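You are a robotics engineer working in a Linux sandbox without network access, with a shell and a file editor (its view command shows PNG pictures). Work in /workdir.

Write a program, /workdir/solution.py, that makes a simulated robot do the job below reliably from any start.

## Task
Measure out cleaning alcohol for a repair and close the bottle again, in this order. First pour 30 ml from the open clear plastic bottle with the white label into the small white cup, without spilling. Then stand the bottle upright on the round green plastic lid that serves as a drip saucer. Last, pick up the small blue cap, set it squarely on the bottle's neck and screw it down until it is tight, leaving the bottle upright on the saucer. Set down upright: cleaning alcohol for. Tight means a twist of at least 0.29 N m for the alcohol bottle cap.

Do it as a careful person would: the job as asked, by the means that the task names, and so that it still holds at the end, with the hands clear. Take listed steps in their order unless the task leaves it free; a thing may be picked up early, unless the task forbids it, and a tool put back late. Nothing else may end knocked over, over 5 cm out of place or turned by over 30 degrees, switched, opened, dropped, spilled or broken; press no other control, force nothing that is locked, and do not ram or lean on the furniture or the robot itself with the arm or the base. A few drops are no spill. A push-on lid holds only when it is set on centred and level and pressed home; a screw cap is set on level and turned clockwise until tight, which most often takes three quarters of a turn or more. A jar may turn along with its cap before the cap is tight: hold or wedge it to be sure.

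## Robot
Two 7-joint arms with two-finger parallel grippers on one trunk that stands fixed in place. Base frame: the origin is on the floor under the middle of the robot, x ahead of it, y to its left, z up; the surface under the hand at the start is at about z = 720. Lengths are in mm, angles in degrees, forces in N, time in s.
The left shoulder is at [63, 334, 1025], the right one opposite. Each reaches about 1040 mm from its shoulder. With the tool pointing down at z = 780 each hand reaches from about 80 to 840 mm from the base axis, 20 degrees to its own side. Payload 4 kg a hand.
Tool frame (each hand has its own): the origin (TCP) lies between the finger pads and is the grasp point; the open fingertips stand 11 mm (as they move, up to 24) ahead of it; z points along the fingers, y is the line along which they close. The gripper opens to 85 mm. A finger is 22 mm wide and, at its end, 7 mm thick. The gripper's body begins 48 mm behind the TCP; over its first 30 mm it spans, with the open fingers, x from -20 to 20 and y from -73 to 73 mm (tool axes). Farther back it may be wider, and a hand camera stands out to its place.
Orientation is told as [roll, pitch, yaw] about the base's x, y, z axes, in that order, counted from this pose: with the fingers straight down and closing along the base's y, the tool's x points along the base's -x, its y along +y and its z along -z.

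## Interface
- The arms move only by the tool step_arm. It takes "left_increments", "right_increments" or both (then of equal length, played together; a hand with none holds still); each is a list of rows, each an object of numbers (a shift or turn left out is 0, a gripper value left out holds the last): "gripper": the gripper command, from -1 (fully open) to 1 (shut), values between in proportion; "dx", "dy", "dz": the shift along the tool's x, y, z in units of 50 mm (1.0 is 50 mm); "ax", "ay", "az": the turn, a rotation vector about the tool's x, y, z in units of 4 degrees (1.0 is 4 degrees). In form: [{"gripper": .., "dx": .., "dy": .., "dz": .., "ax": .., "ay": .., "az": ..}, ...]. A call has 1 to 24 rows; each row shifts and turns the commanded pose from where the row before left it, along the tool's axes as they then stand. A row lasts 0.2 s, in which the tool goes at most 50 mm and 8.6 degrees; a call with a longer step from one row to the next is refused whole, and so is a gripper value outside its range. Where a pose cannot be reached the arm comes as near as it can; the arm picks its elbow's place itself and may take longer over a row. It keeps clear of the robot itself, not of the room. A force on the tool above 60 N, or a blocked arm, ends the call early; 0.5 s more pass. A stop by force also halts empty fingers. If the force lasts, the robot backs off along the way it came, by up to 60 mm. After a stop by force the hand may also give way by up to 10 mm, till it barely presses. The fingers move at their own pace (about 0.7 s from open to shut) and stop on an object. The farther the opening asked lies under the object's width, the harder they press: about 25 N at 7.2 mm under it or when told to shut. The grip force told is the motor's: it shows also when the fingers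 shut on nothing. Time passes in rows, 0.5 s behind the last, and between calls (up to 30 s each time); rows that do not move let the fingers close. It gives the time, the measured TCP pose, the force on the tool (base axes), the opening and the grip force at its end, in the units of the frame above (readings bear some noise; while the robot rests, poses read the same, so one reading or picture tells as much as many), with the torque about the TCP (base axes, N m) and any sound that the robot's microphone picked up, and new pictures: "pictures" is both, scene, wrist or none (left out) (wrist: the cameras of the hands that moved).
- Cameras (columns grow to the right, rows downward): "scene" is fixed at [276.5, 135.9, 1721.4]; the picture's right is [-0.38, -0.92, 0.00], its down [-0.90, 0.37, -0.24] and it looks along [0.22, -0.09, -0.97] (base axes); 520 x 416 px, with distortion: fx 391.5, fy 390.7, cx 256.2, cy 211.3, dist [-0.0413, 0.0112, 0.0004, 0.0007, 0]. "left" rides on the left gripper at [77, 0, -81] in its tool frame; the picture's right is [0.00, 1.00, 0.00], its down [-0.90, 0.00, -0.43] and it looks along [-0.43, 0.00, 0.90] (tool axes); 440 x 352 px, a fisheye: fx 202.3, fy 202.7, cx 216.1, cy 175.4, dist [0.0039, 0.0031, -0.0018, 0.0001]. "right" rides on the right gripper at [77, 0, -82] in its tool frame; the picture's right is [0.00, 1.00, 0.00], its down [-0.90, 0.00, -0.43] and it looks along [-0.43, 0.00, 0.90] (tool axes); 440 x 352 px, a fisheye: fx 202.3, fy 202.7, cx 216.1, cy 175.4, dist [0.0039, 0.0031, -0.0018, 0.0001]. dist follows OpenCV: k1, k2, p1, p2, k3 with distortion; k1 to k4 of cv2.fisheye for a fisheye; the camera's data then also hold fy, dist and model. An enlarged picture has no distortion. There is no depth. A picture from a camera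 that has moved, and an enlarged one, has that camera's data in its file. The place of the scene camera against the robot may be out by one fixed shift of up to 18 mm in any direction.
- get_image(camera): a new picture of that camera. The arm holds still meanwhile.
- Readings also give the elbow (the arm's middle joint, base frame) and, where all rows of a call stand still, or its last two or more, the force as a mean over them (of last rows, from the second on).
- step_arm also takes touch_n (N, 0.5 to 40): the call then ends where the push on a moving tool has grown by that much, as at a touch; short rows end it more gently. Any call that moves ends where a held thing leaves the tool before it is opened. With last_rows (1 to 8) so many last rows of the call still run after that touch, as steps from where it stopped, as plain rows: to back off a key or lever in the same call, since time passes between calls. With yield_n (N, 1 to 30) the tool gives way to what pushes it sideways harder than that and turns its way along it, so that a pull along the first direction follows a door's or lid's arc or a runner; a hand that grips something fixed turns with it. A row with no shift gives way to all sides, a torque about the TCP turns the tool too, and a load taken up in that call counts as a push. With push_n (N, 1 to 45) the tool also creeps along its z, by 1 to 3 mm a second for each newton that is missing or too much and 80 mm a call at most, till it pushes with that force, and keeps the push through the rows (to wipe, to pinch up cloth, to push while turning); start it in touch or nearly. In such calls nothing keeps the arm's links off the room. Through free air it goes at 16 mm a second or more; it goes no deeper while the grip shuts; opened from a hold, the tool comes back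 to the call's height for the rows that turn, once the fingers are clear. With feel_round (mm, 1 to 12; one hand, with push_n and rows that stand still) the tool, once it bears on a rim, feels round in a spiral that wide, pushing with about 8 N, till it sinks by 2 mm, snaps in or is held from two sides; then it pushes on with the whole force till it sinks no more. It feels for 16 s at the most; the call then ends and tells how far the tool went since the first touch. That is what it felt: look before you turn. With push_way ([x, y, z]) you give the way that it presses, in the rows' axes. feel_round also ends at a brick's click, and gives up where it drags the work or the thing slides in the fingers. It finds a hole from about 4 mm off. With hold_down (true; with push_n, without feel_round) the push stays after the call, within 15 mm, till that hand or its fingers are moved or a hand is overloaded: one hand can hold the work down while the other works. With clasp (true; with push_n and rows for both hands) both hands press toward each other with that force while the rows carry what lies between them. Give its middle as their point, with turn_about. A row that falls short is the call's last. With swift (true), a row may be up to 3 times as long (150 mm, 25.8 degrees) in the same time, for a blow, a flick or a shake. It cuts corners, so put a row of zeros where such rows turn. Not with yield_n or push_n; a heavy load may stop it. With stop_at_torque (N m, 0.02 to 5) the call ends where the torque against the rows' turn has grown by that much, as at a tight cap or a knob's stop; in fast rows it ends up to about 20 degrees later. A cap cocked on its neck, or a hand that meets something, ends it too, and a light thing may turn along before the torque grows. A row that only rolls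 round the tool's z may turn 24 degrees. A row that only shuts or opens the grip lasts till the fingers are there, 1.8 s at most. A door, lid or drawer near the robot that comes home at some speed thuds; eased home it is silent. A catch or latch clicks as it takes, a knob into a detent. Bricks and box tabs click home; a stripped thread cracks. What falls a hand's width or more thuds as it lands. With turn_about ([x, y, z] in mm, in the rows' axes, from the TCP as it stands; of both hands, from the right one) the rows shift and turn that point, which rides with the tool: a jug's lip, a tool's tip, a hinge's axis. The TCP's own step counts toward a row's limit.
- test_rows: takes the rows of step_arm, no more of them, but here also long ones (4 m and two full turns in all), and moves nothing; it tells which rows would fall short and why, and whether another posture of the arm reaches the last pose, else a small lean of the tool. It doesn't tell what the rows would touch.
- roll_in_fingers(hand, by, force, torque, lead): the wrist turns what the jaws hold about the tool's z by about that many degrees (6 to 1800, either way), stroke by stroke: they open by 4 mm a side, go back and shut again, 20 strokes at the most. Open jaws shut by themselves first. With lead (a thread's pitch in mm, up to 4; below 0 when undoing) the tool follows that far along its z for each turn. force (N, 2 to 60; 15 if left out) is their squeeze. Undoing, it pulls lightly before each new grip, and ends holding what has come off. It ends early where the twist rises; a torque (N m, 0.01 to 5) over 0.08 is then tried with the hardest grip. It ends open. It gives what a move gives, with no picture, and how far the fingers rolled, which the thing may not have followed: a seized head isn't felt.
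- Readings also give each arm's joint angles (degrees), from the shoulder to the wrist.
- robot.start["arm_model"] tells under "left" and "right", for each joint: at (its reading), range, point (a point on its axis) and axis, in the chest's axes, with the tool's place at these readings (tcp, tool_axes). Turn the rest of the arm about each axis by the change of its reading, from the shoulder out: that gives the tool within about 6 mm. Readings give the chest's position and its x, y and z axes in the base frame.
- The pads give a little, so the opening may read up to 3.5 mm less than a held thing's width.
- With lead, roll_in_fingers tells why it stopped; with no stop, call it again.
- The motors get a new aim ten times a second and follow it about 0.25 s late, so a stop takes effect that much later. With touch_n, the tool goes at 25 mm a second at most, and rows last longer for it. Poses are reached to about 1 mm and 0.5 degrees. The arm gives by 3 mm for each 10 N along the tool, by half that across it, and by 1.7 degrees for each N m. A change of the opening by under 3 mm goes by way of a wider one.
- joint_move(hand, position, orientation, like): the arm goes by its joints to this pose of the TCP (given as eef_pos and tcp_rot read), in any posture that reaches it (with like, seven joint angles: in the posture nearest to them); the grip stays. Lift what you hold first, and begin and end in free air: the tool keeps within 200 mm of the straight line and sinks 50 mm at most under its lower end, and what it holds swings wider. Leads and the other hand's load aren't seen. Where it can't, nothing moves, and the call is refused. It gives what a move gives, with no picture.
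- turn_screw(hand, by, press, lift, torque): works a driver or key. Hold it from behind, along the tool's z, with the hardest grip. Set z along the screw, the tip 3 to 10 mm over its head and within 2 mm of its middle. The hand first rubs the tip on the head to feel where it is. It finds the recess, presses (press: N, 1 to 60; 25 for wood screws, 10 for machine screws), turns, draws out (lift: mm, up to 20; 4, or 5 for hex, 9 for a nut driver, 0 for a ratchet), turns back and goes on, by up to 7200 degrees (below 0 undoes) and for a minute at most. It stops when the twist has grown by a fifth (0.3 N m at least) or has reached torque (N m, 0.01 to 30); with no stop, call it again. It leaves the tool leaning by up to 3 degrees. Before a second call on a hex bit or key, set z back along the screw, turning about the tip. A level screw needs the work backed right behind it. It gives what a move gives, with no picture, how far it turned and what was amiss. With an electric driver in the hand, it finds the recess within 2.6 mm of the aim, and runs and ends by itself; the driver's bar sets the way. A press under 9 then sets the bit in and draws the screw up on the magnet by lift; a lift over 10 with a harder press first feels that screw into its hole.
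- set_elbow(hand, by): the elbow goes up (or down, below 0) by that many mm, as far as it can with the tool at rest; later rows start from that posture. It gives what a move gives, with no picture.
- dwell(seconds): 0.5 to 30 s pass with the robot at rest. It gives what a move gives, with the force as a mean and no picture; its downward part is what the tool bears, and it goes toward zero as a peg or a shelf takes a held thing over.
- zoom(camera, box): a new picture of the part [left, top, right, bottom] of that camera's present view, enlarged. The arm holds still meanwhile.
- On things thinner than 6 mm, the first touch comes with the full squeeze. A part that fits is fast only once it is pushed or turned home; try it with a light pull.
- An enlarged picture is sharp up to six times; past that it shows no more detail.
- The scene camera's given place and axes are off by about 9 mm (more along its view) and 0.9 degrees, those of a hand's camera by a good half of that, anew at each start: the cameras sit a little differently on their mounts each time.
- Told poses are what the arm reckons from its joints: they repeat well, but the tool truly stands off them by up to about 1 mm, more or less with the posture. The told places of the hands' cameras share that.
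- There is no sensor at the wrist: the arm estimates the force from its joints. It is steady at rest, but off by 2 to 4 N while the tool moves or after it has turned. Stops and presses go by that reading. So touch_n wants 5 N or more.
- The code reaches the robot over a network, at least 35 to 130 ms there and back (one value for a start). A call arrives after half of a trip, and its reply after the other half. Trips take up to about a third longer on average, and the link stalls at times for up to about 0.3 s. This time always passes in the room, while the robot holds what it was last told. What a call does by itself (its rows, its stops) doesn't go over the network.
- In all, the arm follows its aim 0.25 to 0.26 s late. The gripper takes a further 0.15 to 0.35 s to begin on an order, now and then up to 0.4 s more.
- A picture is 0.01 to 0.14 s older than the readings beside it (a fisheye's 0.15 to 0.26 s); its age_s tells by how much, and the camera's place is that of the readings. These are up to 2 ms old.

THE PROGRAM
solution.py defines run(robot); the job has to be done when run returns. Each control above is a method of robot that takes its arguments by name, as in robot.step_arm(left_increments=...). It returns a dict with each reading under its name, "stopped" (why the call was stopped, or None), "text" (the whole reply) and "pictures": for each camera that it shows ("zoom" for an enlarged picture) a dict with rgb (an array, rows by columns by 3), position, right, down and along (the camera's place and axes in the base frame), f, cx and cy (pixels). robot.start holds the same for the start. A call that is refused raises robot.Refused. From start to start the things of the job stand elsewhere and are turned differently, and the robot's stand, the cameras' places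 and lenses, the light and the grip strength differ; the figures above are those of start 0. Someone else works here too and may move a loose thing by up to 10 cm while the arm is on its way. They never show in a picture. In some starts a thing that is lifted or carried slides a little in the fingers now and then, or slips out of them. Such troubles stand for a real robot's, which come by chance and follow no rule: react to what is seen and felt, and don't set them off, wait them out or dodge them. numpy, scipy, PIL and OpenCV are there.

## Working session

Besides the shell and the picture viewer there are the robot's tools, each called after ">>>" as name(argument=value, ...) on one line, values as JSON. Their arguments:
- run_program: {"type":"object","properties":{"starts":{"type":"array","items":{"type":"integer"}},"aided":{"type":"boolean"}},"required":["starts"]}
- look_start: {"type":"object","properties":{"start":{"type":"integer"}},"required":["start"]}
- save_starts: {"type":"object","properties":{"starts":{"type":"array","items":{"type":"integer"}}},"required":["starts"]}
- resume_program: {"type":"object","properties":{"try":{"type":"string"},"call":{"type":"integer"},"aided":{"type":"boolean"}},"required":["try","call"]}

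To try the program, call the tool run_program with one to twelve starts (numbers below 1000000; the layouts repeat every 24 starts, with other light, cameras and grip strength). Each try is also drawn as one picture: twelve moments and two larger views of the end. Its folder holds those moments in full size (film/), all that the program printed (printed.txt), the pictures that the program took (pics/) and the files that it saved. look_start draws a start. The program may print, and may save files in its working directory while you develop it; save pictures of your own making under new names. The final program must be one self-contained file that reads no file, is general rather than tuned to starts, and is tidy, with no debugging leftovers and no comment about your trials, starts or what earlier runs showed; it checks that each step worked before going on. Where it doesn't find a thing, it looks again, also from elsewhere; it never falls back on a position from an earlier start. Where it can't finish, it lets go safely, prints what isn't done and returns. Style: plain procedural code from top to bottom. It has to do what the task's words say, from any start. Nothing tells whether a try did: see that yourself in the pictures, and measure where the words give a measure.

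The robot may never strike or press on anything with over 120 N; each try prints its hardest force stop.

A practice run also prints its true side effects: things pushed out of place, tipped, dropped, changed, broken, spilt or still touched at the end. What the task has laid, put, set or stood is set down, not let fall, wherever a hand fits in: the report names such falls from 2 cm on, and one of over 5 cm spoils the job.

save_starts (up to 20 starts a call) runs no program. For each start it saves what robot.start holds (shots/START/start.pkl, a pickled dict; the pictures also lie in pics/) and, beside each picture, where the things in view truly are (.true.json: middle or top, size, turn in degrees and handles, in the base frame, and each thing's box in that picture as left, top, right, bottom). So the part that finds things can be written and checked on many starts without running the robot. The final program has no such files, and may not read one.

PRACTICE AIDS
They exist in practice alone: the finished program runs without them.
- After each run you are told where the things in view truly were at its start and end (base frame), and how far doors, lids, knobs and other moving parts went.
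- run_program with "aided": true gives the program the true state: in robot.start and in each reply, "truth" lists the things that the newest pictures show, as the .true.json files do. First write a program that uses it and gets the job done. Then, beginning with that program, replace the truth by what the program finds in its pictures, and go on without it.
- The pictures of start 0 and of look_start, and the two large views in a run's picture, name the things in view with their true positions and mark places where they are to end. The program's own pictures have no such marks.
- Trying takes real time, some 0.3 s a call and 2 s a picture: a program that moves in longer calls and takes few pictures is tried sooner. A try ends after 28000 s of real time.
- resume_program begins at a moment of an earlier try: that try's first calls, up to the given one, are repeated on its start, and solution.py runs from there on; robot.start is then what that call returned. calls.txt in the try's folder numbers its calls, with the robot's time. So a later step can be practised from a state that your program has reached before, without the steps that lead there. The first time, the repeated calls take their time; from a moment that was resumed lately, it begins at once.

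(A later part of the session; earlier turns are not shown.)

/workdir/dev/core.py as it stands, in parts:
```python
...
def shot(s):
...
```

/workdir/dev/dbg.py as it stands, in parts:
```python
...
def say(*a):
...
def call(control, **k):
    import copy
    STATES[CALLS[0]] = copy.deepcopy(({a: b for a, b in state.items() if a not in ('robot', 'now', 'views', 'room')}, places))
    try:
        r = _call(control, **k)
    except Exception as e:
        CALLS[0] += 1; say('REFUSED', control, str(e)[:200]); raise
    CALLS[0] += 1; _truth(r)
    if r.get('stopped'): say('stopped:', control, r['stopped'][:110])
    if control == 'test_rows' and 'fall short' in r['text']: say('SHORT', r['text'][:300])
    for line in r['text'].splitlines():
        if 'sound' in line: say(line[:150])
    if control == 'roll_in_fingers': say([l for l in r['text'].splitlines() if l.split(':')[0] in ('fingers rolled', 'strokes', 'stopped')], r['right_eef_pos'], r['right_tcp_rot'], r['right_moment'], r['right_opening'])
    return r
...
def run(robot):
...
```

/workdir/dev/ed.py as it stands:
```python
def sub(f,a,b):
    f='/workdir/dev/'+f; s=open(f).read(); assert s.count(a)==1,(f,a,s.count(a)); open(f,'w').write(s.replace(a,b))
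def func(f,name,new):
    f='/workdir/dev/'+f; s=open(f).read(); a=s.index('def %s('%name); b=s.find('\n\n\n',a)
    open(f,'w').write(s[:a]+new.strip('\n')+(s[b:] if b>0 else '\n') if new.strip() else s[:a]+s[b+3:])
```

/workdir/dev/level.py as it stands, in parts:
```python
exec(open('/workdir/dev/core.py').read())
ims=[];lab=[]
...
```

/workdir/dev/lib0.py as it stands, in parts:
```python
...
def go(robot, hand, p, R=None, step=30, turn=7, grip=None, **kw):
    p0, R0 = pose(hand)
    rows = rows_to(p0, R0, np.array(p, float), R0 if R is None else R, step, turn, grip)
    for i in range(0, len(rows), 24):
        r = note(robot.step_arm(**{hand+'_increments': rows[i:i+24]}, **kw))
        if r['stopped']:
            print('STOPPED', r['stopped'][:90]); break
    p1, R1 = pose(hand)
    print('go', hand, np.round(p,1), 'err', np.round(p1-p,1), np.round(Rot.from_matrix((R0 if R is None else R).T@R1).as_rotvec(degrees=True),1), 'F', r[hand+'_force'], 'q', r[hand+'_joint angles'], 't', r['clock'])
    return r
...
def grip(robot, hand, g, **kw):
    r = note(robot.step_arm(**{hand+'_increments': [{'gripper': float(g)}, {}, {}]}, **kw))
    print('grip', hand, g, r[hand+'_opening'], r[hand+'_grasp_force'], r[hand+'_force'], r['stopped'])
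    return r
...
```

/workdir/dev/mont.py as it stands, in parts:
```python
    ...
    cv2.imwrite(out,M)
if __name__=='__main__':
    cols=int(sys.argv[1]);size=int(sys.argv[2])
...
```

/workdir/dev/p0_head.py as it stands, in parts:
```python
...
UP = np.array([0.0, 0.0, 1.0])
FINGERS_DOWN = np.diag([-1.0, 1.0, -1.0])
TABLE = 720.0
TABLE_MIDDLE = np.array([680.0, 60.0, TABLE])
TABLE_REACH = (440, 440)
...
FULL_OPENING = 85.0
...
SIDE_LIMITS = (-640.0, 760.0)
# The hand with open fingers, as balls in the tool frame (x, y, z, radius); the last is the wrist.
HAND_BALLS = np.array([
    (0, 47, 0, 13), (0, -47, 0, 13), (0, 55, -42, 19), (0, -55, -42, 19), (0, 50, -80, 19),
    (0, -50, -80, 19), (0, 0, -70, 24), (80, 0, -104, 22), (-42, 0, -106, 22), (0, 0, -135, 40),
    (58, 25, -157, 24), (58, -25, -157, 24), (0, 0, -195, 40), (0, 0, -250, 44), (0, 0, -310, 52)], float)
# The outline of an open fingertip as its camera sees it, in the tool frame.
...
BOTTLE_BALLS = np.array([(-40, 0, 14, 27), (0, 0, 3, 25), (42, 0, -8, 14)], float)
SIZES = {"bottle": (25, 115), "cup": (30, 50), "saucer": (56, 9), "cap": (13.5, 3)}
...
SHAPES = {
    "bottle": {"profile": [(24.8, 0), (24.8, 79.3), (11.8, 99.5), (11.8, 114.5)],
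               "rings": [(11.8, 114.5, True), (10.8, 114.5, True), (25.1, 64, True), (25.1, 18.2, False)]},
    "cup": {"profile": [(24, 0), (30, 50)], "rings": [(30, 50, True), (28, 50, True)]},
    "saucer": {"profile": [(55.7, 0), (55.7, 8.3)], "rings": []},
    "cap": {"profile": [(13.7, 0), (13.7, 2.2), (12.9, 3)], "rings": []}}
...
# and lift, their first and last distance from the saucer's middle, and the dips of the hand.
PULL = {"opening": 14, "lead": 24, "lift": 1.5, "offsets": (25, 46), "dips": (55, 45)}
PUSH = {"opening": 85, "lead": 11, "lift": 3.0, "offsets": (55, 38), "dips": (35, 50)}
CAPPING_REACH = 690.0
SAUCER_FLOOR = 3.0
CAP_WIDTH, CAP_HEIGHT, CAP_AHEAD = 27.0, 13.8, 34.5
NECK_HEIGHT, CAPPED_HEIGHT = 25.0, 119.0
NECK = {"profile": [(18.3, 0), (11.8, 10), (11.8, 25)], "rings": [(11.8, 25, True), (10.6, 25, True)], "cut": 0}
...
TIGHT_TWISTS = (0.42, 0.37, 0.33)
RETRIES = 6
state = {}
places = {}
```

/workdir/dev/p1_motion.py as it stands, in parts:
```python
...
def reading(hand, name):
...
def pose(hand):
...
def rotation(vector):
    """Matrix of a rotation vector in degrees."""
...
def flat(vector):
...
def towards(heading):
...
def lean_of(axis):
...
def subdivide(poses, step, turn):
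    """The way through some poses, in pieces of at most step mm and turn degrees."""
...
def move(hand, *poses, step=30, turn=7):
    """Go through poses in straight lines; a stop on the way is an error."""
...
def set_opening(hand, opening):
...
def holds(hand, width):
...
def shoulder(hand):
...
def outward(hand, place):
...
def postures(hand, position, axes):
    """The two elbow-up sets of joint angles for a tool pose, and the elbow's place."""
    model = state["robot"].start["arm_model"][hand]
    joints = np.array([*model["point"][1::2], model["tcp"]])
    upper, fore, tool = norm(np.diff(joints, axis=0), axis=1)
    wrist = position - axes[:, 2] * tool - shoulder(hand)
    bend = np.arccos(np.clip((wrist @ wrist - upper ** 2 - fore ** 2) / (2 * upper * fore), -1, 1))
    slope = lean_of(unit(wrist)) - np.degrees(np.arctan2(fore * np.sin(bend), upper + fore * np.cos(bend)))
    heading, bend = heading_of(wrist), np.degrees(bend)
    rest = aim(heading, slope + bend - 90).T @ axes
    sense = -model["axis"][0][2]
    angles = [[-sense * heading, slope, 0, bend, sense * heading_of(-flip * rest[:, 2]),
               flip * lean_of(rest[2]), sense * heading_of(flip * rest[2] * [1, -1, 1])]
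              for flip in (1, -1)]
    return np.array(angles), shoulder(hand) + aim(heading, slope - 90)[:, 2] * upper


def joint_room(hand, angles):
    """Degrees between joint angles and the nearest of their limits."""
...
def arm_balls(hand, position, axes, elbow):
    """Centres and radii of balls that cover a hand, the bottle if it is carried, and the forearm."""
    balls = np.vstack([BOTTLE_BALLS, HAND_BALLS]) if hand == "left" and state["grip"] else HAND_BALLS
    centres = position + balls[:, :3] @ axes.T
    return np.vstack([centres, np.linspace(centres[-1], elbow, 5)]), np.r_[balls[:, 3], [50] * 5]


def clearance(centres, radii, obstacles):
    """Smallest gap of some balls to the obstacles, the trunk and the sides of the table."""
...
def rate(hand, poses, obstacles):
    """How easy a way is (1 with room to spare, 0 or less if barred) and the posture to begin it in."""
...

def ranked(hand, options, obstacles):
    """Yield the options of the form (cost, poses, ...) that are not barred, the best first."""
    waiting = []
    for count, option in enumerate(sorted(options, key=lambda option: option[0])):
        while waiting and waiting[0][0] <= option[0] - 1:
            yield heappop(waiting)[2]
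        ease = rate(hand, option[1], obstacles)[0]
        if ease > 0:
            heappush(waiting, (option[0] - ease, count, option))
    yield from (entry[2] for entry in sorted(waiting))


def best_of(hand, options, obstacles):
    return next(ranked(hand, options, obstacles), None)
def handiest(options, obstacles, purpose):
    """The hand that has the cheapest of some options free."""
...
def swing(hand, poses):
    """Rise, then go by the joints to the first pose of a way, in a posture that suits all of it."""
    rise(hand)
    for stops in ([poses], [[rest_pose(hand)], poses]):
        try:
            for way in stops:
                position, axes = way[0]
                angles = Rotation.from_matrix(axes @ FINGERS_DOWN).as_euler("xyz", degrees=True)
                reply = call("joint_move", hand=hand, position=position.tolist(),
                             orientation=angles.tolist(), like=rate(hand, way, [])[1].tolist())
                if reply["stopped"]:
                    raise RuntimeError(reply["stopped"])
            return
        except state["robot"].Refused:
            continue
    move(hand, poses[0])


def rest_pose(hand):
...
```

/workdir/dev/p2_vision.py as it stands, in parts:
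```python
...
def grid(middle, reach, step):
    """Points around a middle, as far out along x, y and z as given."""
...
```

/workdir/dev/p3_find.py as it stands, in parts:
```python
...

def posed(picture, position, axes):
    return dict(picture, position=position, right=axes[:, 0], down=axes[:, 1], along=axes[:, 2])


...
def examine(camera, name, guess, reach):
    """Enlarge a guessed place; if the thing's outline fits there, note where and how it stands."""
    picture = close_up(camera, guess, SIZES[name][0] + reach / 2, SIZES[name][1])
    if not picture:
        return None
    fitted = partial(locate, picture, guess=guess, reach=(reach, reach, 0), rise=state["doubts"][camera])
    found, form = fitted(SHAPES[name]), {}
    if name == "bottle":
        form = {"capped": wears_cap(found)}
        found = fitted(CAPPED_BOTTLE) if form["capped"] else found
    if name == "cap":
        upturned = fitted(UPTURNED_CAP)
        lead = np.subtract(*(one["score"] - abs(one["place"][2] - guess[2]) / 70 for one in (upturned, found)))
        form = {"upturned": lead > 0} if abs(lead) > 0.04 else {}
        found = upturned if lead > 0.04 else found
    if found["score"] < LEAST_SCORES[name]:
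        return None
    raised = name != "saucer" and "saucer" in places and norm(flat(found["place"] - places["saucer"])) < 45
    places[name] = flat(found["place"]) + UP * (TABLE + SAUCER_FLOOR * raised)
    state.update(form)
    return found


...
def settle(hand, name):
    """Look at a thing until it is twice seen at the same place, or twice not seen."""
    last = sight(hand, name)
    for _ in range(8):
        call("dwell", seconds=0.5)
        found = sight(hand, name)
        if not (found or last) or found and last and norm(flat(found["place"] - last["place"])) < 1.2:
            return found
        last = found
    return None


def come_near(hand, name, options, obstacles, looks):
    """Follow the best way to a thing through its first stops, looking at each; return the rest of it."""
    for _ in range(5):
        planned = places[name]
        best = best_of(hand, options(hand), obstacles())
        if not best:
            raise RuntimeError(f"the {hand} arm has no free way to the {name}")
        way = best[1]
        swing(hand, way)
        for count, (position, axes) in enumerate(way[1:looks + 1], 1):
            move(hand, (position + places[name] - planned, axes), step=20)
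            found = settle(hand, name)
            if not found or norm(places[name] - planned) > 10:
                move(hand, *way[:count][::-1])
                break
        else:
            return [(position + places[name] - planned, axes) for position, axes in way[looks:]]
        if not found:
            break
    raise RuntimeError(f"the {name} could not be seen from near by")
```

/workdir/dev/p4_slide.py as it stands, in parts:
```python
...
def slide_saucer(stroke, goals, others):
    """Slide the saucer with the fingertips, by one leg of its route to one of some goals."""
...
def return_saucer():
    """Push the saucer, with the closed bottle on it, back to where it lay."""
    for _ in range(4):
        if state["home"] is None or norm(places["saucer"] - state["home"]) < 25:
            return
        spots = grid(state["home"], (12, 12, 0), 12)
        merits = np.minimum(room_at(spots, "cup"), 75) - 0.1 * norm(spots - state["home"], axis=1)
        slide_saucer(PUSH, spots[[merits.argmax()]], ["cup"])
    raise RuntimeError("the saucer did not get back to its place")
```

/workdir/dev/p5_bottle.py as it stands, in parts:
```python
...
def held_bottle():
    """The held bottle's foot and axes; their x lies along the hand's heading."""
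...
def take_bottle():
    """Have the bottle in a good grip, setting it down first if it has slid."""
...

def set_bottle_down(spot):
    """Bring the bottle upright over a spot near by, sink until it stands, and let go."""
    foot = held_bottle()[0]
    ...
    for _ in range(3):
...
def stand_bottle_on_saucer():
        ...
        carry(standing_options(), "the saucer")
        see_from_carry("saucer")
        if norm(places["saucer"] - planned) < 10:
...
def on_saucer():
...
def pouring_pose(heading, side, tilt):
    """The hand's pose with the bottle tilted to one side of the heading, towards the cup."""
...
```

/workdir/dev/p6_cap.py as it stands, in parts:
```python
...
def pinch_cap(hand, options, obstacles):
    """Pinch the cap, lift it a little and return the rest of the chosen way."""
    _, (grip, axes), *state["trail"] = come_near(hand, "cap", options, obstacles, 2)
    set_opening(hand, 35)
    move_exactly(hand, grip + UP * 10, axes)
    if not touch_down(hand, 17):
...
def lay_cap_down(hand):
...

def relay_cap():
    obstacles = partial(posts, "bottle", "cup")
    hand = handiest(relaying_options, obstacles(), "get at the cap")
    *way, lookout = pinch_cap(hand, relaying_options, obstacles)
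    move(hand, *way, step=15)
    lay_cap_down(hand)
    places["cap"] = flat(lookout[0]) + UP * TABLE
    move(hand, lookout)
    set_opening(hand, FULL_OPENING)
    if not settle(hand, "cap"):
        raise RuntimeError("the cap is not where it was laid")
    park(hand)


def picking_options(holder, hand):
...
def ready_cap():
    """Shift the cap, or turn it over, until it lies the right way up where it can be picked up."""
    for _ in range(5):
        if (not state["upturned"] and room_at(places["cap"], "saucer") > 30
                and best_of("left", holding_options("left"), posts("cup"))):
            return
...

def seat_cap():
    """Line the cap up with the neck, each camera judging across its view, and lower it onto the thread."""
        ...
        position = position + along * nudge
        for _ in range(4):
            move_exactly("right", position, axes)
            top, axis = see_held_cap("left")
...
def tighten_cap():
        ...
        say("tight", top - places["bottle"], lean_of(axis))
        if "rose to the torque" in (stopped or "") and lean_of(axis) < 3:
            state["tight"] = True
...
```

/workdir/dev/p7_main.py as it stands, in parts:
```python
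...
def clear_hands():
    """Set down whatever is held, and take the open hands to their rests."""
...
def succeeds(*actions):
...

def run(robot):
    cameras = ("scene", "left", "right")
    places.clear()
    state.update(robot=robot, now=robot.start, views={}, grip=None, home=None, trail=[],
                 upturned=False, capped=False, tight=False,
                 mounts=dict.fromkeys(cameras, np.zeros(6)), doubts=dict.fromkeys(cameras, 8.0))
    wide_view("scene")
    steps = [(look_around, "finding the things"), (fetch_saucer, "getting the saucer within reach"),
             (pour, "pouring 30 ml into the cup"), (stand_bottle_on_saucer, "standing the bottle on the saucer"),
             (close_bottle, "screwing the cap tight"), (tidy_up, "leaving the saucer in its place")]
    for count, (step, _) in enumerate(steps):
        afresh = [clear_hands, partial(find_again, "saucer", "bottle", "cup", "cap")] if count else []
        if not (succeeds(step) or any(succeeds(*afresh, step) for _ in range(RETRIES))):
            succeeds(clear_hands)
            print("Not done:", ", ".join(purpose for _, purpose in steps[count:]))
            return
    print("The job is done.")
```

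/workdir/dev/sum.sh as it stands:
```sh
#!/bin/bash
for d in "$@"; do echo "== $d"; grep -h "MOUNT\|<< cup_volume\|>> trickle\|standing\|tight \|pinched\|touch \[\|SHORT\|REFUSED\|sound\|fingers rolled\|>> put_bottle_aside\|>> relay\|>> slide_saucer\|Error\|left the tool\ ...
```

```bash
cd /workdir; cat > dev/mock.py <<'E'
# kinematic mock: runs the whole program with perfect vision on perturbed layouts
import sys,io,contextlib,traceback
exec(open('/workdir/dev/core.py').read())
class Refused(Exception): pass
class Robot: Refused=Refused
W={}
def layout(s):
    d,T=shot(s); T.setdefault('cap',np.array([784.,-150,720])); O={}
    for ss in (s,s+24):
        for f in glob.glob(f'/workdir/shots/{ss}/pics/000_*.true.json'):
            for t in json.load(open(f))['things']: O[t['name']]=t
    b=np.array(O['dusting brush']['centre'][:2]) if 'dusting brush' in O else np.array([598 if s==6 else 498 if s in(5,14,21) else 548,-465 if T['cap'][1]<-190 else -415])
    off=b-[548,-415]; c=T['cap'][:2]
    junk=[(c+[0,-150],10),(c+[-50,-150],10)]+[(b+np.array([.985,.17])*k,10) for k in range(-90,91,20)]+[(off+[578,-520],35),(off+[430,-540],80)]
    return d,T,320+off[0],junk
def setpose(hand,p,A,like=None):
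    n=state['now']; n[hand+'_eef_pos']=list(p); n[hand+'_tcp_rot']=list(Rotation.from_matrix(A@FINGERS_DOWN).as_euler('xyz',degrees=True))
    q,el=postures(hand,p,A); like=n[hand+'_joint angles'] if like is None else like
    n[hand+'_joint angles']=q[np.argmin(norm(q-like,axis=1))]
def stepped(hand,rows):
    p,A=pose(hand); out=[]
    for r in rows:
        p=p+A@[50*r.get(k,0) for k in('dx','dy','dz')]; A=A@rotation([4*r.get(k,0) for k in('ax','ay','az')]); out.append((p,A))
    return out
def rows_in_reach(hand,rows):
    way=subdivide([pose(hand),*stepped(hand,rows)],40,15); q=np.array([postures(hand,*w)[0] for w in way])
    i=np.argmin(norm(q[0]-reading(hand,'joint angles'),axis=1)); q=np.unwrap(q[:,i],period=360,axis=0)
    ok=joint_room(hand,q).min()>0
    if not ok: W['ev'].append('short:'+'/'.join(f.name for f in traceback.extract_stack()[-4:-1])+str(q[joint_room(hand,q).argmin()].round()))
    return ok
def play(hand,rows,**o):
    for r,(p,A) in zip(rows,stepped(hand,rows)):
        setpose(hand,p,A)
        if 'gripper' in r:
            op=(1-r['gripper'])*42.5; f=0
            if op==0: op,f=49,20
            elif abs(op-23)<1: op,f=27,12; W['cap0']=A.T@UP*(-1 if W['up'] else 1)
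            elif holds(hand,49) and state['grip']: W['T']['bottle']=flat(held_bottle()[0])+UP*places['bottle'][2]
            elif holds(hand,27): W['T']['cap']=flat(p+A[:,2]*23)+UP*TABLE; W['up']=(A@W['cap0'])[2]<0
            state['now'][hand+'_opening'],state['now'][hand+'_grasp_force']=op,f
        elif r:
            c,rad=arm_balls(hand,p,A,postures(hand,p,A)[1]); k=3 if hand=='left' and state['grip'] else 0
            g=clearance(c[k+2:],rad[k+2:],[(W['T']['cup'],30,770)])
            if g<0: W['ev'].append('hit:'+'/'.join(f.name for f in traceback.extract_stack()[-4:-2]))
def call(control,**k):
    if control=='joint_move':
        A=Rotation.from_euler('xyz',k['orientation'],degrees=True).as_matrix()@FINGERS_DOWN; p=np.array(k['position'])
        if joint_room(k['hand'],postures(k['hand'],p,A)[0]).max()<=0: W['ev'].append('refused'); raise Refused('no')
        setpose(k['hand'],p,A,k['like'])
    return dict(stopped='rose to the torque' if control=='roll_in_fingers' else None,text='')
def caller(*names): return any(f.name in names for f in traceback.extract_stack())
def touch_down(hand,depth):
    p,A=pose(hand); setpose(hand,p-UP*(20 if caller('slide_saucer') else 9 if caller('set_bottle_down') else 12 if caller('seat_cap') else 10),A); return True
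def examine(camera,name,guess,reach):
    if name in W['moves'] and caller('come_near','see_from_carry'):
        W['T'][name]=free_spot(name,W['T'][name],50,100); W['moves'].remove(name); W['ev'].append('%s->%s'%(name,W['T'][name][:2].round()))
    if name=='saucer' and caller('slide_saucer') and not caller('come_near'):
        if state['tight']: W['T']['bottle']=places['saucer']+UP*3
        W['T']['saucer']=places['saucer']; W['ev'].append('push' if state['tight'] else 'pull')
    places[name]=W['T'][name].copy()
    if name=='cap': state['upturned']=W['up']
    return dict(place=places[name])
def free_spot(name,at,lo,hi,insaucer=False):
    rs=W['rs']
    while True:
        p=flat(at)+towards(rs.uniform(0,360))*rs.uniform(lo,hi)+UP*TABLE; r=SIZES[name][0]; m=0 if insaucer else 15
        if p[0]>W['edge']+r+m and all(norm(flat(p-q))>r+SIZES[n][0]+m for n,q in W['T'].items() if n!=name and not(insaucer and n=='saucer')) and all(norm(p[:2]-q)>r+k+m for q,k in W['junk']):
            ds=norm(flat(p-W['T']['saucer']))
            if insaucer and 42<ds<70: continue
            return p+UP*3*(insaucer and ds<45)
def wide_view(c): pass
def see_held_bottle(): pass
def cup_volume():
    W['vol']=max(W['vol'],(lean_of(held_bottle()[1][:,2])-80.2)*4.75); return W['vol']
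def see_part(camera,shape,foot):
    if W['drop'] and holds('right',27):
        W['drop']-=1; W['T']['cap']=free_spot('cap',W['T']['bottle'],38,W['rs'].choice([42,110,220]),True); W['up']=W['rs'].rand()<.4; state['now']['right_opening']=22
        W['ev'].append('drop%s%s'%((W['T']['cap']-W['T']['bottle'])[:2].round(),'U'*W['up'])); raise RuntimeError('dropped')
    return foot+UP*(NECK_HEIGHT if shape is NECK else CAP_HEIGHT),UP
def look_around():
    for h in('left','right'): setpose(h,*rest_pose(h),like=np.zeros(7))
    places.update({k:v.copy() for k,v in W['T'].items()})
    G=grid(TABLE_MIDDLE,(*TABLE_REACH,0),4); room=np.min([G[:,0]-W['edge'],W['edge']+900-G[:,0]]+[norm(G[:,:2]-q,axis=1)-k-4 for q,k in W['junk']],axis=0)
    state['room']=np.maximum(room,0).reshape(221,221).T[...,None]
def noted(name):
    f=globals()[name]
    def g(*a): W['ev'].append(name.split('_')[0]); return f(*a)
    globals()[name]=g
for n in('relay_cap','put_bottle_aside'): noted(n)
def trial(s,seed,moves,drop):
    d,T,edge,junk=layout(s); r=Robot(); r.start=dict(d)
    W.clear(); W.update(T=T,edge=edge,junk=junk,rs=np.random.RandomState(seed*100+s),moves=list(moves),drop=drop,up=False,vol=0,ev=[])
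    out=io.StringIO(); t=time.time()
    with contextlib.redirect_stdout(out): run(r)
    lines=[l for l in out.getvalue().splitlines() if l.startswith('Trouble') and 'dropped' not in l]
    ok='job is done' in out.getvalue(); ev=[e for i,e in enumerate(W['ev']) if e[:3] not in('hit','sho','ref') or e not in W['ev'][:i]]
    print('ok  ' if ok else 'FAIL',s,seed,'%.0fs'%(time.time()-t),' '.join(ev[:12]),[l[9:] for l in dict.fromkeys(lines)] or '',flush=True); return ok
if __name__=='__main__':
    import warnings; warnings.simplefilter('ignore')
    moves=[m for m in sys.argv[1].split(',') if m in SHAPES]; drop=sys.argv[1].count('drop')
    for seed in eval(sys.argv[2]):
        for s in (eval(sys.argv[3]) if len(sys.argv)>3 else range(24)): trial(s,seed,moves,drop)
E
export OMP_NUM_THREADS=1; (python3 dev/mock.py none [0] > /tmp/a.txt 2>&1 &  python3 dev/mock.py saucer [0] > /tmp/b.txt 2>&1; wait); cat /tmp/a.txt /tmp/b.txt
```

```text
Traceback (most recent call last):
  File "/workdir/dev/mock.py", line 102, in <module>
    for s in (eval(sys.argv[3]) if len(sys.argv)>3 else range(24)): trial(s,seed,moves,drop)
                                                                    ~~~~~^^^^^^^^^^^^^^^^^^^
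  File "/workdir/dev/mock.py", line 94, in trial
    with contextlib.redirect_stdout(out): run(r)
                                          ~~~^^^
  File "/workdir/dev/p7_main.py", line 56, in run
    if not (succeeds(step) or any(succeeds(*afresh, step) for _ in range(RETRIES))):
            ~~~~~~~~^^^^^^
  File "/workdir/dev/p7_main.py", line 37, in succeeds
    action()
    ~~~~~~^^
  File "/workdir/dev/p4_slide.py", line 72, in fetch_saucer
    slide_saucer(PULL, spots[roomy & (capping_reach(spots) < CAPPING_REACH - 20)], others)
    ~~~~~~~~~~~~^^^^^^^^^^^^^^^^^^^^^^^^^^^^^^^^^^^^^^^^^^^^^^^^^^^^^^^^^^^^^^^^^^^^^^^^^^
  File "/workdir/dev/p4_slide.py", line 45, in slide_saucer
    say("touch", pose(hand)[0] - first)
    ^^^
NameError: name 'say' is not defined
Traceback (most recent call last):
  File "/workdir/dev/mock.py", line 102, in <module>
    for s in (eval(sys.argv[3]) if len(sys.argv)>3 else range(24)): trial(s,seed,moves,drop)
                                                                    ~~~~~^^^^^^^^^^^^^^^^^^^
  File "/workdir/dev/mock.py", line 94, in trial
    with contextlib.redirect_stdout(out): run(r)
                                          ~~~^^^
  File "/workdir/dev/p7_main.py", line 56, in run
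    if not (succeeds(step) or any(succeeds(*afresh, step) for _ in range(RETRIES))):
            ~~~~~~~~^^^^^^
  File "/workdir/dev/p7_main.py", line 37, in succeeds
    action()
    ~~~~~~^^
  File "/workdir/dev/p4_slide.py", line 72, in fetch_saucer
    slide_saucer(PULL, spots[roomy & (capping_reach(spots) < CAPPING_REACH - 20)], others)
    ~~~~~~~~~~~~^^^^^^^^^^^^^^^^^^^^^^^^^^^^^^^^^^^^^^^^^^^^^^^^^^^^^^^^^^^^^^^^^^^^^^^^^^
  File "/workdir/dev/p4_slide.py", line 45, in slide_saucer
    say("touch", pose(hand)[0] - first)
    ^^^
NameError: name 'say' is not defined
```

```bash
cd /workdir; python3 - <<'E'
exec(open('dev/ed.py').read())
sub('mock.py','W={}\n','W={}\ndef say(*a): pass\n')
sub('p0_head.py','''# The hand with open fingers, as balls in the tool frame (x, y, z, radius); the last is the wrist.
HAND_BALLS = np.array([
    (0, 47, 0, 13), (0, -47, 0, 13), (0, 55, -42, 19), (0, -55, -42, 19), (0, 50, -80, 19),
    (0, -50, -80, 19), (0, 0, -70, 24), (80, 0, -104, 22), (-42, 0, -106, 22), (0, 0, -135, 40),
''','''# Balls in the tool frame (x, y, z, radius) that cover a finger, open and shut, and the rest of the
# hand from its camera's line of sight to the wrist.
OPEN_FINGER = np.array([(0, 47, 0, 13), (0, 55, -42, 19), (0, 50, -80, 19)], float)
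SHUT_FINGER = np.array([(0, 5, 15, 13), (0, 22, -28, 19), (0, 42, -72, 19)], float)
HAND_BALLS = np.array([
    (42, 0, -28, 14), (0, 0, -70, 24), (80, 0, -104, 22), (-42, 0, -106, 22), (0, 0, -135, 40),
''')
sub('p1_motion.py','''    balls = np.vstack([BOTTLE_BALLS, HAND_BALLS]) if hand == "left" and state["grip"] else HAND_BALLS
''','''    finger = SHUT_FINGER + (OPEN_FINGER - SHUT_FINGER) * reading(hand, "opening") / FULL_OPENING
    load = [BOTTLE_BALLS] if hand == "left" and state["grip"] else []
    balls = np.vstack([*load, finger, finger * [1, -1, 1, 1], HAND_BALLS])
''')
sub('mock.py','c[k+2:],rad[k+2:]','c[k:],rad[k:]')
func('p1_motion.py','ranked','''
def ranked(hand, options, obstacles):
    """Yield the options (cost, poses, ...) that are not barred, the best first; retries vary the order."""
    dice, waiting = np.random.default_rng(state["retry"]), []
    for cost, count, option in sorted((option[0] + dice.uniform(0, state["retry"] / 10), count, option)
                                      for count, option in enumerate(options)):
        while waiting and waiting[0][0] <= cost - 1:
            yield heappop(waiting)[2]
        ease = rate(hand, option[1], obstacles)[0]
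        if ease > 0:
            heappush(waiting, (cost - ease, count, option))
    yield from (entry[2] for entry in sorted(waiting))
''')
func('p7_main.py','run','''
def run(robot):
    cameras = ("scene", "left", "right")
    places.clear()
    state.update(robot=robot, now=robot.start, views={}, grip=None, home=None, trail=[],
                 upturned=False, capped=False, tight=False,
                 mounts=dict.fromkeys(cameras, np.zeros(6)), doubts=dict.fromkeys(cameras, 8.0))
    wide_view("scene")
    steps = [(look_around, "finding the things"), (fetch_saucer, "getting the saucer within reach"),
             (pour, "pouring 30 ml into the cup"), (stand_bottle_on_saucer, "standing the bottle on the saucer"),
             (close_bottle, "screwing the cap tight"), (tidy_up, "leaving the saucer in its place")]
    afresh = [clear_hands, partial(find_again, "saucer", "bottle", "cup", "cap")]
    for count, (step, _) in enumerate(steps):
        for retry in range(ATTEMPTS):
            state["retry"] = retry
            if succeeds(*afresh if count and retry else [], step):
                break
        else:
            succeeds(clear_hands, return_saucer)
            print("Not done:", ", ".join(purpose for _, purpose in steps[count:]))
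            return
    print("The job is done.")
''')
sub('p0_head.py','RETRIES = 6','ATTEMPTS = 8')
sub('p0_head.py','"dips": (55, 45)}','"dips": (55, 45, 36, 28)}')
sub('p0_head.py','"dips": (35, 50)}','"dips": (35, 50, 29)}')
sub('p4_slide.py','''    for _ in range(4):
        if state["home"]''','''    for _ in range(8):
        if state["home"]''')
sub('p4_slide.py','''        slide_saucer(PUSH, spots[[merits.argmax()]], ["cup"])
''','''        riding = on_saucer()
        slide_saucer(PUSH, spots[[merits.argmax()]], ["cup"] if riding else ["cup", "bottle"])
        if riding:
            places["bottle"] = places["saucer"] + UP * SAUCER_FLOOR
''')
sub('p6_cap.py','''    _, (grip, axes), *state["trail"] = come_near(hand, "cap", options, obstacles, 2)
    set_opening(hand, 35)
''','''    _, (grip, axes), *state["trail"] = come_near(hand, "cap", options, obstacles, 2)
''')
func('p6_cap.py','relay_cap','''
def relay_cap():
    obstacles = partial(posts, "bottle", "cup")
    set_opening("left", PINCH_OPENING)
    hand = handiest(relaying_options, obstacles(), "get at the cap")
    *way, lookout = pinch_cap(hand, relaying_options, obstacles)
    move(hand, *way, step=15)
    lay_cap_down(hand)
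    places["cap"] = flat(lookout[0]) + UP * TABLE
    move(hand, lookout)
    if not settle(hand, "cap"):
        raise RuntimeError("the cap is not where it was laid")
    clear_hands()
''')
sub('p6_cap.py','''    for _ in range(5):
        if (not state["upturned"]''','''    for _ in range(5):
        set_opening("right", PINCH_OPENING)
        if (not state["upturned"]''')
sub('p0_head.py','CAP_WIDTH, CAP_HEIGHT, CAP_AHEAD = 27.0, 13.8, 34.5','CAP_WIDTH, CAP_HEIGHT, CAP_AHEAD, PINCH_OPENING = 27.0, 13.8, 34.5, 36.0')
E
export OMP_NUM_THREADS=1; (python3 dev/mock.py none [0] > /tmp/a.txt 2>&1 &  python3 dev/mock.py saucer [0] > /tmp/b.txt 2>&1; wait); cat /tmp/a.txt /tmp/b.txt
```

```text
ok   0 0 4s pull pull push push 
ok   1 0 3s pull pull push push 
ok   2 0 4s pull pull push push 
FAIL 3 0 45s relay relay relay relay relay relay relay relay relay relay relay relay ['the cap did not come to lie ready']
ok   4 0 5s pull pull push push push push 
ok   5 0 6s pull pull push push 
ok   6 0 10s pull pull relay push push push push push push 
ok   7 0 5s  
ok   8 0 3s pull pull pull pull pull pull push push 
ok   9 0 8s pull pull relay push push push push 
ok   10 0 3s pull pull push push 
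ok   11 0 2s pull pull push push 
ok   12 0 4s pull pull push push 
ok   13 0 4s  
ok   14 0 4s  
FAIL 15 0 3s put put put put put put put put ['the left arm has no free way to the cup']
ok   16 0 4s pull pull push push 
ok   17 0 5s  
ok   18 0 4s pull pull hit:set_bottle_down/let_go_of_bottle push push 
ok   19 0 5s pull pull push push 
ok   20 0 4s pull pull push push 
ok   21 0 3s  
ok   22 0 5s pull pull push push 
ok   23 0 3s pull pull push push 
ok   0 0 3s saucer->[666.   0.] pull pull push push 
ok   1 0 2s saucer->[697. 131.] pull pull push push 
ok   2 0 3s saucer->[879.  94.] pull pull push push 
ok   3 0 2s saucer->[521.   9.] 
ok   4 0 4s saucer->[ 829. -116.] pull pull push push 
ok   5 0 3s saucer->[623. 176.] pull pull push push push push push push 
ok   6 0 13s saucer->[1036.  145.] pull pull pull pull relay push push push push 
ok   7 0 6s saucer->[747. -52.] put pull pull push push 
ok   8 0 3s saucer->[ 911. -252.] pull pull pull pull pull pull push push 
ok   9 0 8s saucer->[ 959. -222.] pull pull relay push push push push 
ok   10 0 3s saucer->[852. -15.] pull pull push push 
ok   11 0 2s saucer->[855. 269.] pull pull push push 
ok   12 0 4s saucer->[876.  77.] pull pull push push 
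ok   13 0 4s saucer->[586.  -6.] 
ok   14 0 5s saucer->[472. -53.] 
FAIL 15 0 3s put put put put put put put put ['the left arm has no free way to the cup']
ok   16 0 4s saucer->[808. -89.] pull pull push push 
ok   17 0 5s saucer->[ 475. -156.] 
ok   18 0 8s saucer->[812.  65.] pull pull relay push push 
ok   19 0 5s saucer->[813. -33.] pull pull push push 
ok   20 0 4s saucer->[761. -90.] pull pull push push 
ok   21 0 4s saucer->[632.  98.] put pull pull push push 
ok   22 0 5s saucer->[880.  91.] pull pull push push 
ok   23 0 3s saucer->[765. -62.] pull pull push push 
```

```bash
cd /workdir; python3 - <<'E'
exec(open('dev/ed.py').read())
sub('p1_motion.py','''    finger = SHUT_FINGER + (OPEN_FINGER - SHUT_FINGER) * reading(hand, "opening") / FULL_OPENING
    load = [BOTTLE_BALLS] if hand == "left" and state["grip"] else []
''','''    load = [BOTTLE_BALLS] if hand == "left" and state["grip"] else []
    finger = SHUT_FINGER + (OPEN_FINGER - SHUT_FINGER) * (1 if load else reading(hand, "opening") / FULL_OPENING)
''')
sub('mock.py','''        W['T']['saucer']=places['saucer']; W['ev'].append('push' if state['tight'] else 'pull')''','''        if norm(W['T']['saucer']-places['saucer'])>1: W['ev'].append(('push' if state['tight'] else 'pull')+camera[0].upper()+str(places['saucer'][:2].round().astype(int)))
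        W['T']['saucer']=places['saucer']''')
E
cat > /tmp/d.py <<'E'
__name__='x'
exec(open('/workdir/dev/mock.py').read())
ATTEMPTS=1
def why(hand,poses,obstacles):
    way=subdivide(poses,60,25); S=[postures(hand,*s) for s in way]; a=np.unwrap(np.array([b for b,_ in S]),period=360,axis=0)
    r=joint_room(hand,a); b=r.min(0).argmax(); i=r[:,b].argmin()
    g=[clearance(*arm_balls(hand,*s,e),obstacles) for s,(_,e) in zip(way,S)]; j=np.argmin(g); c,rad=arm_balls(hand,*way[j],S[j][1])
    k=np.argmin([clearance(c[[m]],rad[[m]],obstacles) for m in range(len(c))])
    return 'room %.0f at %d/%d %s gap %.0f at %d ball %d %s'%(r[i,b],i,len(way),a[i,b].round(),g[j],j,k,c[k].round())
E
cat /tmp/d.py > /tmp/e.py; cat >> /tmp/e.py <<'E'
def pour():
    take_bottle(); print(shoulder('left'),W['edge'])
    for turn in range(-135,136,15):
        h=outward('left',places['cup'])+turn
        for side in(-80,80):
            print(turn,side,why('left',[pouring_pose(h,side,t) for t in(0,45,92)],[]))
    sys.exit()
for s in(8,4,6): 
    _p=pour; exec(open('/workdir/dev/p5_bottle.py').read().split('def pour()')[1].join(['def pour()',''])); trial(s,0,[],0); pour=_p
trial(15,0,[],0)
E
python3 /tmp/e.py
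```

```text
ok   8 0 3s pullR[767 -42] pullL[679  29] pullL[500 -60] pushR[ 842 -182] 
ok   4 0 5s pullR[ 700 -140] pushL[ 727 -170] pushR[ 754 -100] 
ok   6 0 10s pullL[680 -80] relay pushL[732 -47] pushR[757 -29] pushL[987 182] 
```

>>> look_start(start=15)

```text
clock: 0.0
left_eef_pos: [478.9, 257.5, 1092.7]
left_tcp_rot: [0.0, -0.1, 0.0]
left_force: [0.0, 0.0, 0.0]
left_moment: [0.0, 0.0, 0.0]
left_opening: 85.2
left_grasp_force: 0.0
left_joint angles: [-30.1, 27.0, -64.9, 78.3, 24.4, 89.5, 147.6]
left_elbow: [216.0, 430.9, 1401.9]
right_eef_pos: [512.8, -178.7, 1036.6]
right_tcp_rot: [0.0, 0.1, 0.0]
right_force: [0.0, 0.0, 0.0]
right_moment: [0.0, 0.0, 0.0]
right_opening: 85.2
right_grasp_force: 0.1
right_joint angles: [-9.1, 30.8, -47.0, 76.7, 22.2, 81.9, 143.1]
right_elbow: [268.0, -371.2, 1388.1]
chest position: [-0.0, -0.0, 1024.6]
chest axes: [[1.0, 0.0, 0.0], [0.0, 1.0, 0.0], [0.0, 0.0, 1.0]]
pictures: runs/029_start15/pics/000_scene.png, runs/029_start15/pics/000_right.png, runs/029_start15/pics/000_left.png
```

```bash
cd /workdir; sed -i 's/^    sys.exit()/    raise RuntimeError("x")/; s/print(turn,side,why(\(.*\)))$/print(turn,side,why(\1),file=sys.stderr)/' /tmp/e.py; sed -i 's/for s in(8,4,6)/for s in()/' /tmp/e.py; python3 /tmp/e.py
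```

```text
FAIL 15 0 0s put ['x']-135 -80 room -1 at 0/5 [ -26.   83.    0.   48.  149. -118.  -24.] gap 56 at 4 ball 18 [476. 652. 849.]
-135 80 room 2 at 0/5 [-42.  76.   0.  69. -12. 109. 173.] gap -16 at 0 ball 18 [499. 724. 869.]
-120 -80 room 7 at 0/5 [ -34.   80.    0.   58.  144. -110.  -24.] gap 27 at 0 ball 18 [578. 681. 869.]
-120 80 room 7 at 4/5 [ -32.   76.    0.   77.  168. -108. -100.] gap -40 at 0 ball 18 [405. 748. 869.]
-105 -80 room 16 at 0/5 [ -43.   76.    0.   70.  139. -101.  -22.] gap -19 at 0 ball 18 [492. 727. 869.]
-105 80 room 14 at 4/5 [ -39.   74.    0.   85.  161. -101. -101.] gap -39 at 0 ball 18 [307. 747. 869.]
-90 -80 room 24 at 0/5 [-51.  72.   0.  82. 134. -93. -19.] gap -41 at 0 ball 18 [397. 749. 869.]
-90 80 room 21 at 4/5 [ -47.   72.    0.   95.  154.  -93. -101.] gap -12 at 0 ball 18 [214. 720. 869.]
-75 -80 room 21 at 4/5 [-67.  73.   0. 124. 104. -76. 112.] gap -37 at 0 ball 18 [299. 745. 869.]
-75 80 room 25 at 0/5 [-78.  68.   0. 120. 143. -68.   5.] gap -19 at 0 ball 4 [184. 411. 799.]
-60 -80 room 10 at 4/5 [-74.  78.   0. 135.  93. -77. 129.] gap -16 at 4 ball 23 [ 173.  726. 1111.]
-60 80 room 13 at 0/5 [-90.  72.   0. 132. 133. -57.  18.] gap -22 at 0 ball 10 [207. 420. 807.]
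-45 -80 room -1 at 4/5 [-81.  89.   0. 146. -97.  84. -30.] gap -35 at 4 ball 23 [ 127.  745. 1030.]
-45 80 room 1 at 0/5 [-104.   81.    0.  144.  118.  -45.   41.] gap -40 at 0 ball 13 [151. 416. 823.]
-30 -80 room -10 at 3/5 [ -87.   97.    0.  155. -105.   88.  -37.] gap -52 at 4 ball 18 [ 65. 417. 849.]
-30 80 room -11 at 1/5 [-104.   93.    0.  156.   86.  -45.   54.] gap -51 at 0 ball 18 [-10. 421. 869.]
-15 -80 room -23 at 4/5 [-59. 134.   0. 158. -78. 140.  28.] gap -52 at 2 ball 18 [ 50. 412. 892.]
-15 80 room -103 at 4/5 [ 278.   93.    0.  147.  274.   65. -214.] gap -52 at 0 ball 18 [ -9. 323. 869.]
0 -80 room -116 at 4/5 [-291.  114.    0.  155. -261.   77.  184.] gap -52 at 0 ball 18 [-11. 413. 869.]
0 80 room -98 at 4/5 [ 273.  114.    0.  155.  261.   77. -184.] gap -52 at 0 ball 18 [ 18. 230. 869.]
15 -80 room -99 at 4/5 [  64.   93.    0.  147. -274.   65.  214.] gap -52 at 0 ball 18 [ -7. 315. 869.]
15 80 room -23 at 4/5 [ 41. 134.   0. 158.  78. 140. -28.] gap -52 at 0 ball 18 [ 68. 146. 869.]
30 -80 room -11 at 1/5 [ 86.  93.   0. 156. -86. -45. -54.] gap -52 at 0 ball 18 [ 21. 222. 869.]
30 80 room -10 at 3/5 [ 69.  97.   0. 155. 105.  88.  37.] gap -52 at 0 ball 18 [138.  78. 869.]
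45 -80 room 1 at 0/5 [  86.   81.    0.  144. -118.  -45.  -41.] gap -52 at 0 ball 18 [ 73. 140. 869.]
45 80 room -1 at 4/5 [ 63.  89.   0. 146.  97.  84.  30.] gap -52 at 1 ball 18 [201.  76. 888.]
60 -80 room 13 at 0/5 [  72.   72.    0.  132. -133.  -57.  -18.] gap -52 at 0 ball 18 [144.  73. 869.]
60 80 room 10 at 4/5 [  56.   78.    0.  135.  -93.  -77. -129.] gap -52 at 4 ball 18 [192. 131. 849.]
75 -80 room 25 at 0/5 [  61.   68.    0.  120. -143.  -68.   -5.] gap -27 at 0 ball 18 [230.  27. 869.]
75 80 room 21 at 4/5 [  49.   73.    0.  124. -104.  -76. -112.] gap 4 at 4 ball 18 [261.  96. 849.]
90 -80 room 21 at 4/5 [  29.   72.    0.   95. -154.  -93.  101.] gap 7 at 0 ball 7 [231. 253. 799.]
90 80 room 24 at 0/5 [  33.   72.    0.   82. -134.  -93.   19.] gap 80 at 4 ball 18 [337.  80. 849.]
105 -80 room 14 at 4/5 [  22.   74.    0.   85. -161. -101.  101.] gap 40 at 0 ball 6 [258. 263. 788.]
105 80 room 16 at 0/5 [  25.   76.    0.   70. -139. -101.   22.] gap 114 at 4 ball 11 [341. 288. 810.]
120 -80 room 7 at 4/5 [  14.   76.    0.   77. -168. -108.  100.] gap 59 at 4 ball 0 [291. 297. 801.]
120 80 room 7 at 0/5 [  16.   80.    0.   58. -144. -110.   24.] gap 138 at 4 ball 11 [365. 286. 810.]
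135 -80 room 2 at 0/5 [  24.   76.    0.   69.   12.  109. -173.] gap 82 at 4 ball 0 [314. 282. 801.]
135 80 room -1 at 0/5 [   8.   83.    0.   48. -149. -118.   24.] gap 157 at 4 ball 2 [376. 392. 798.]
```

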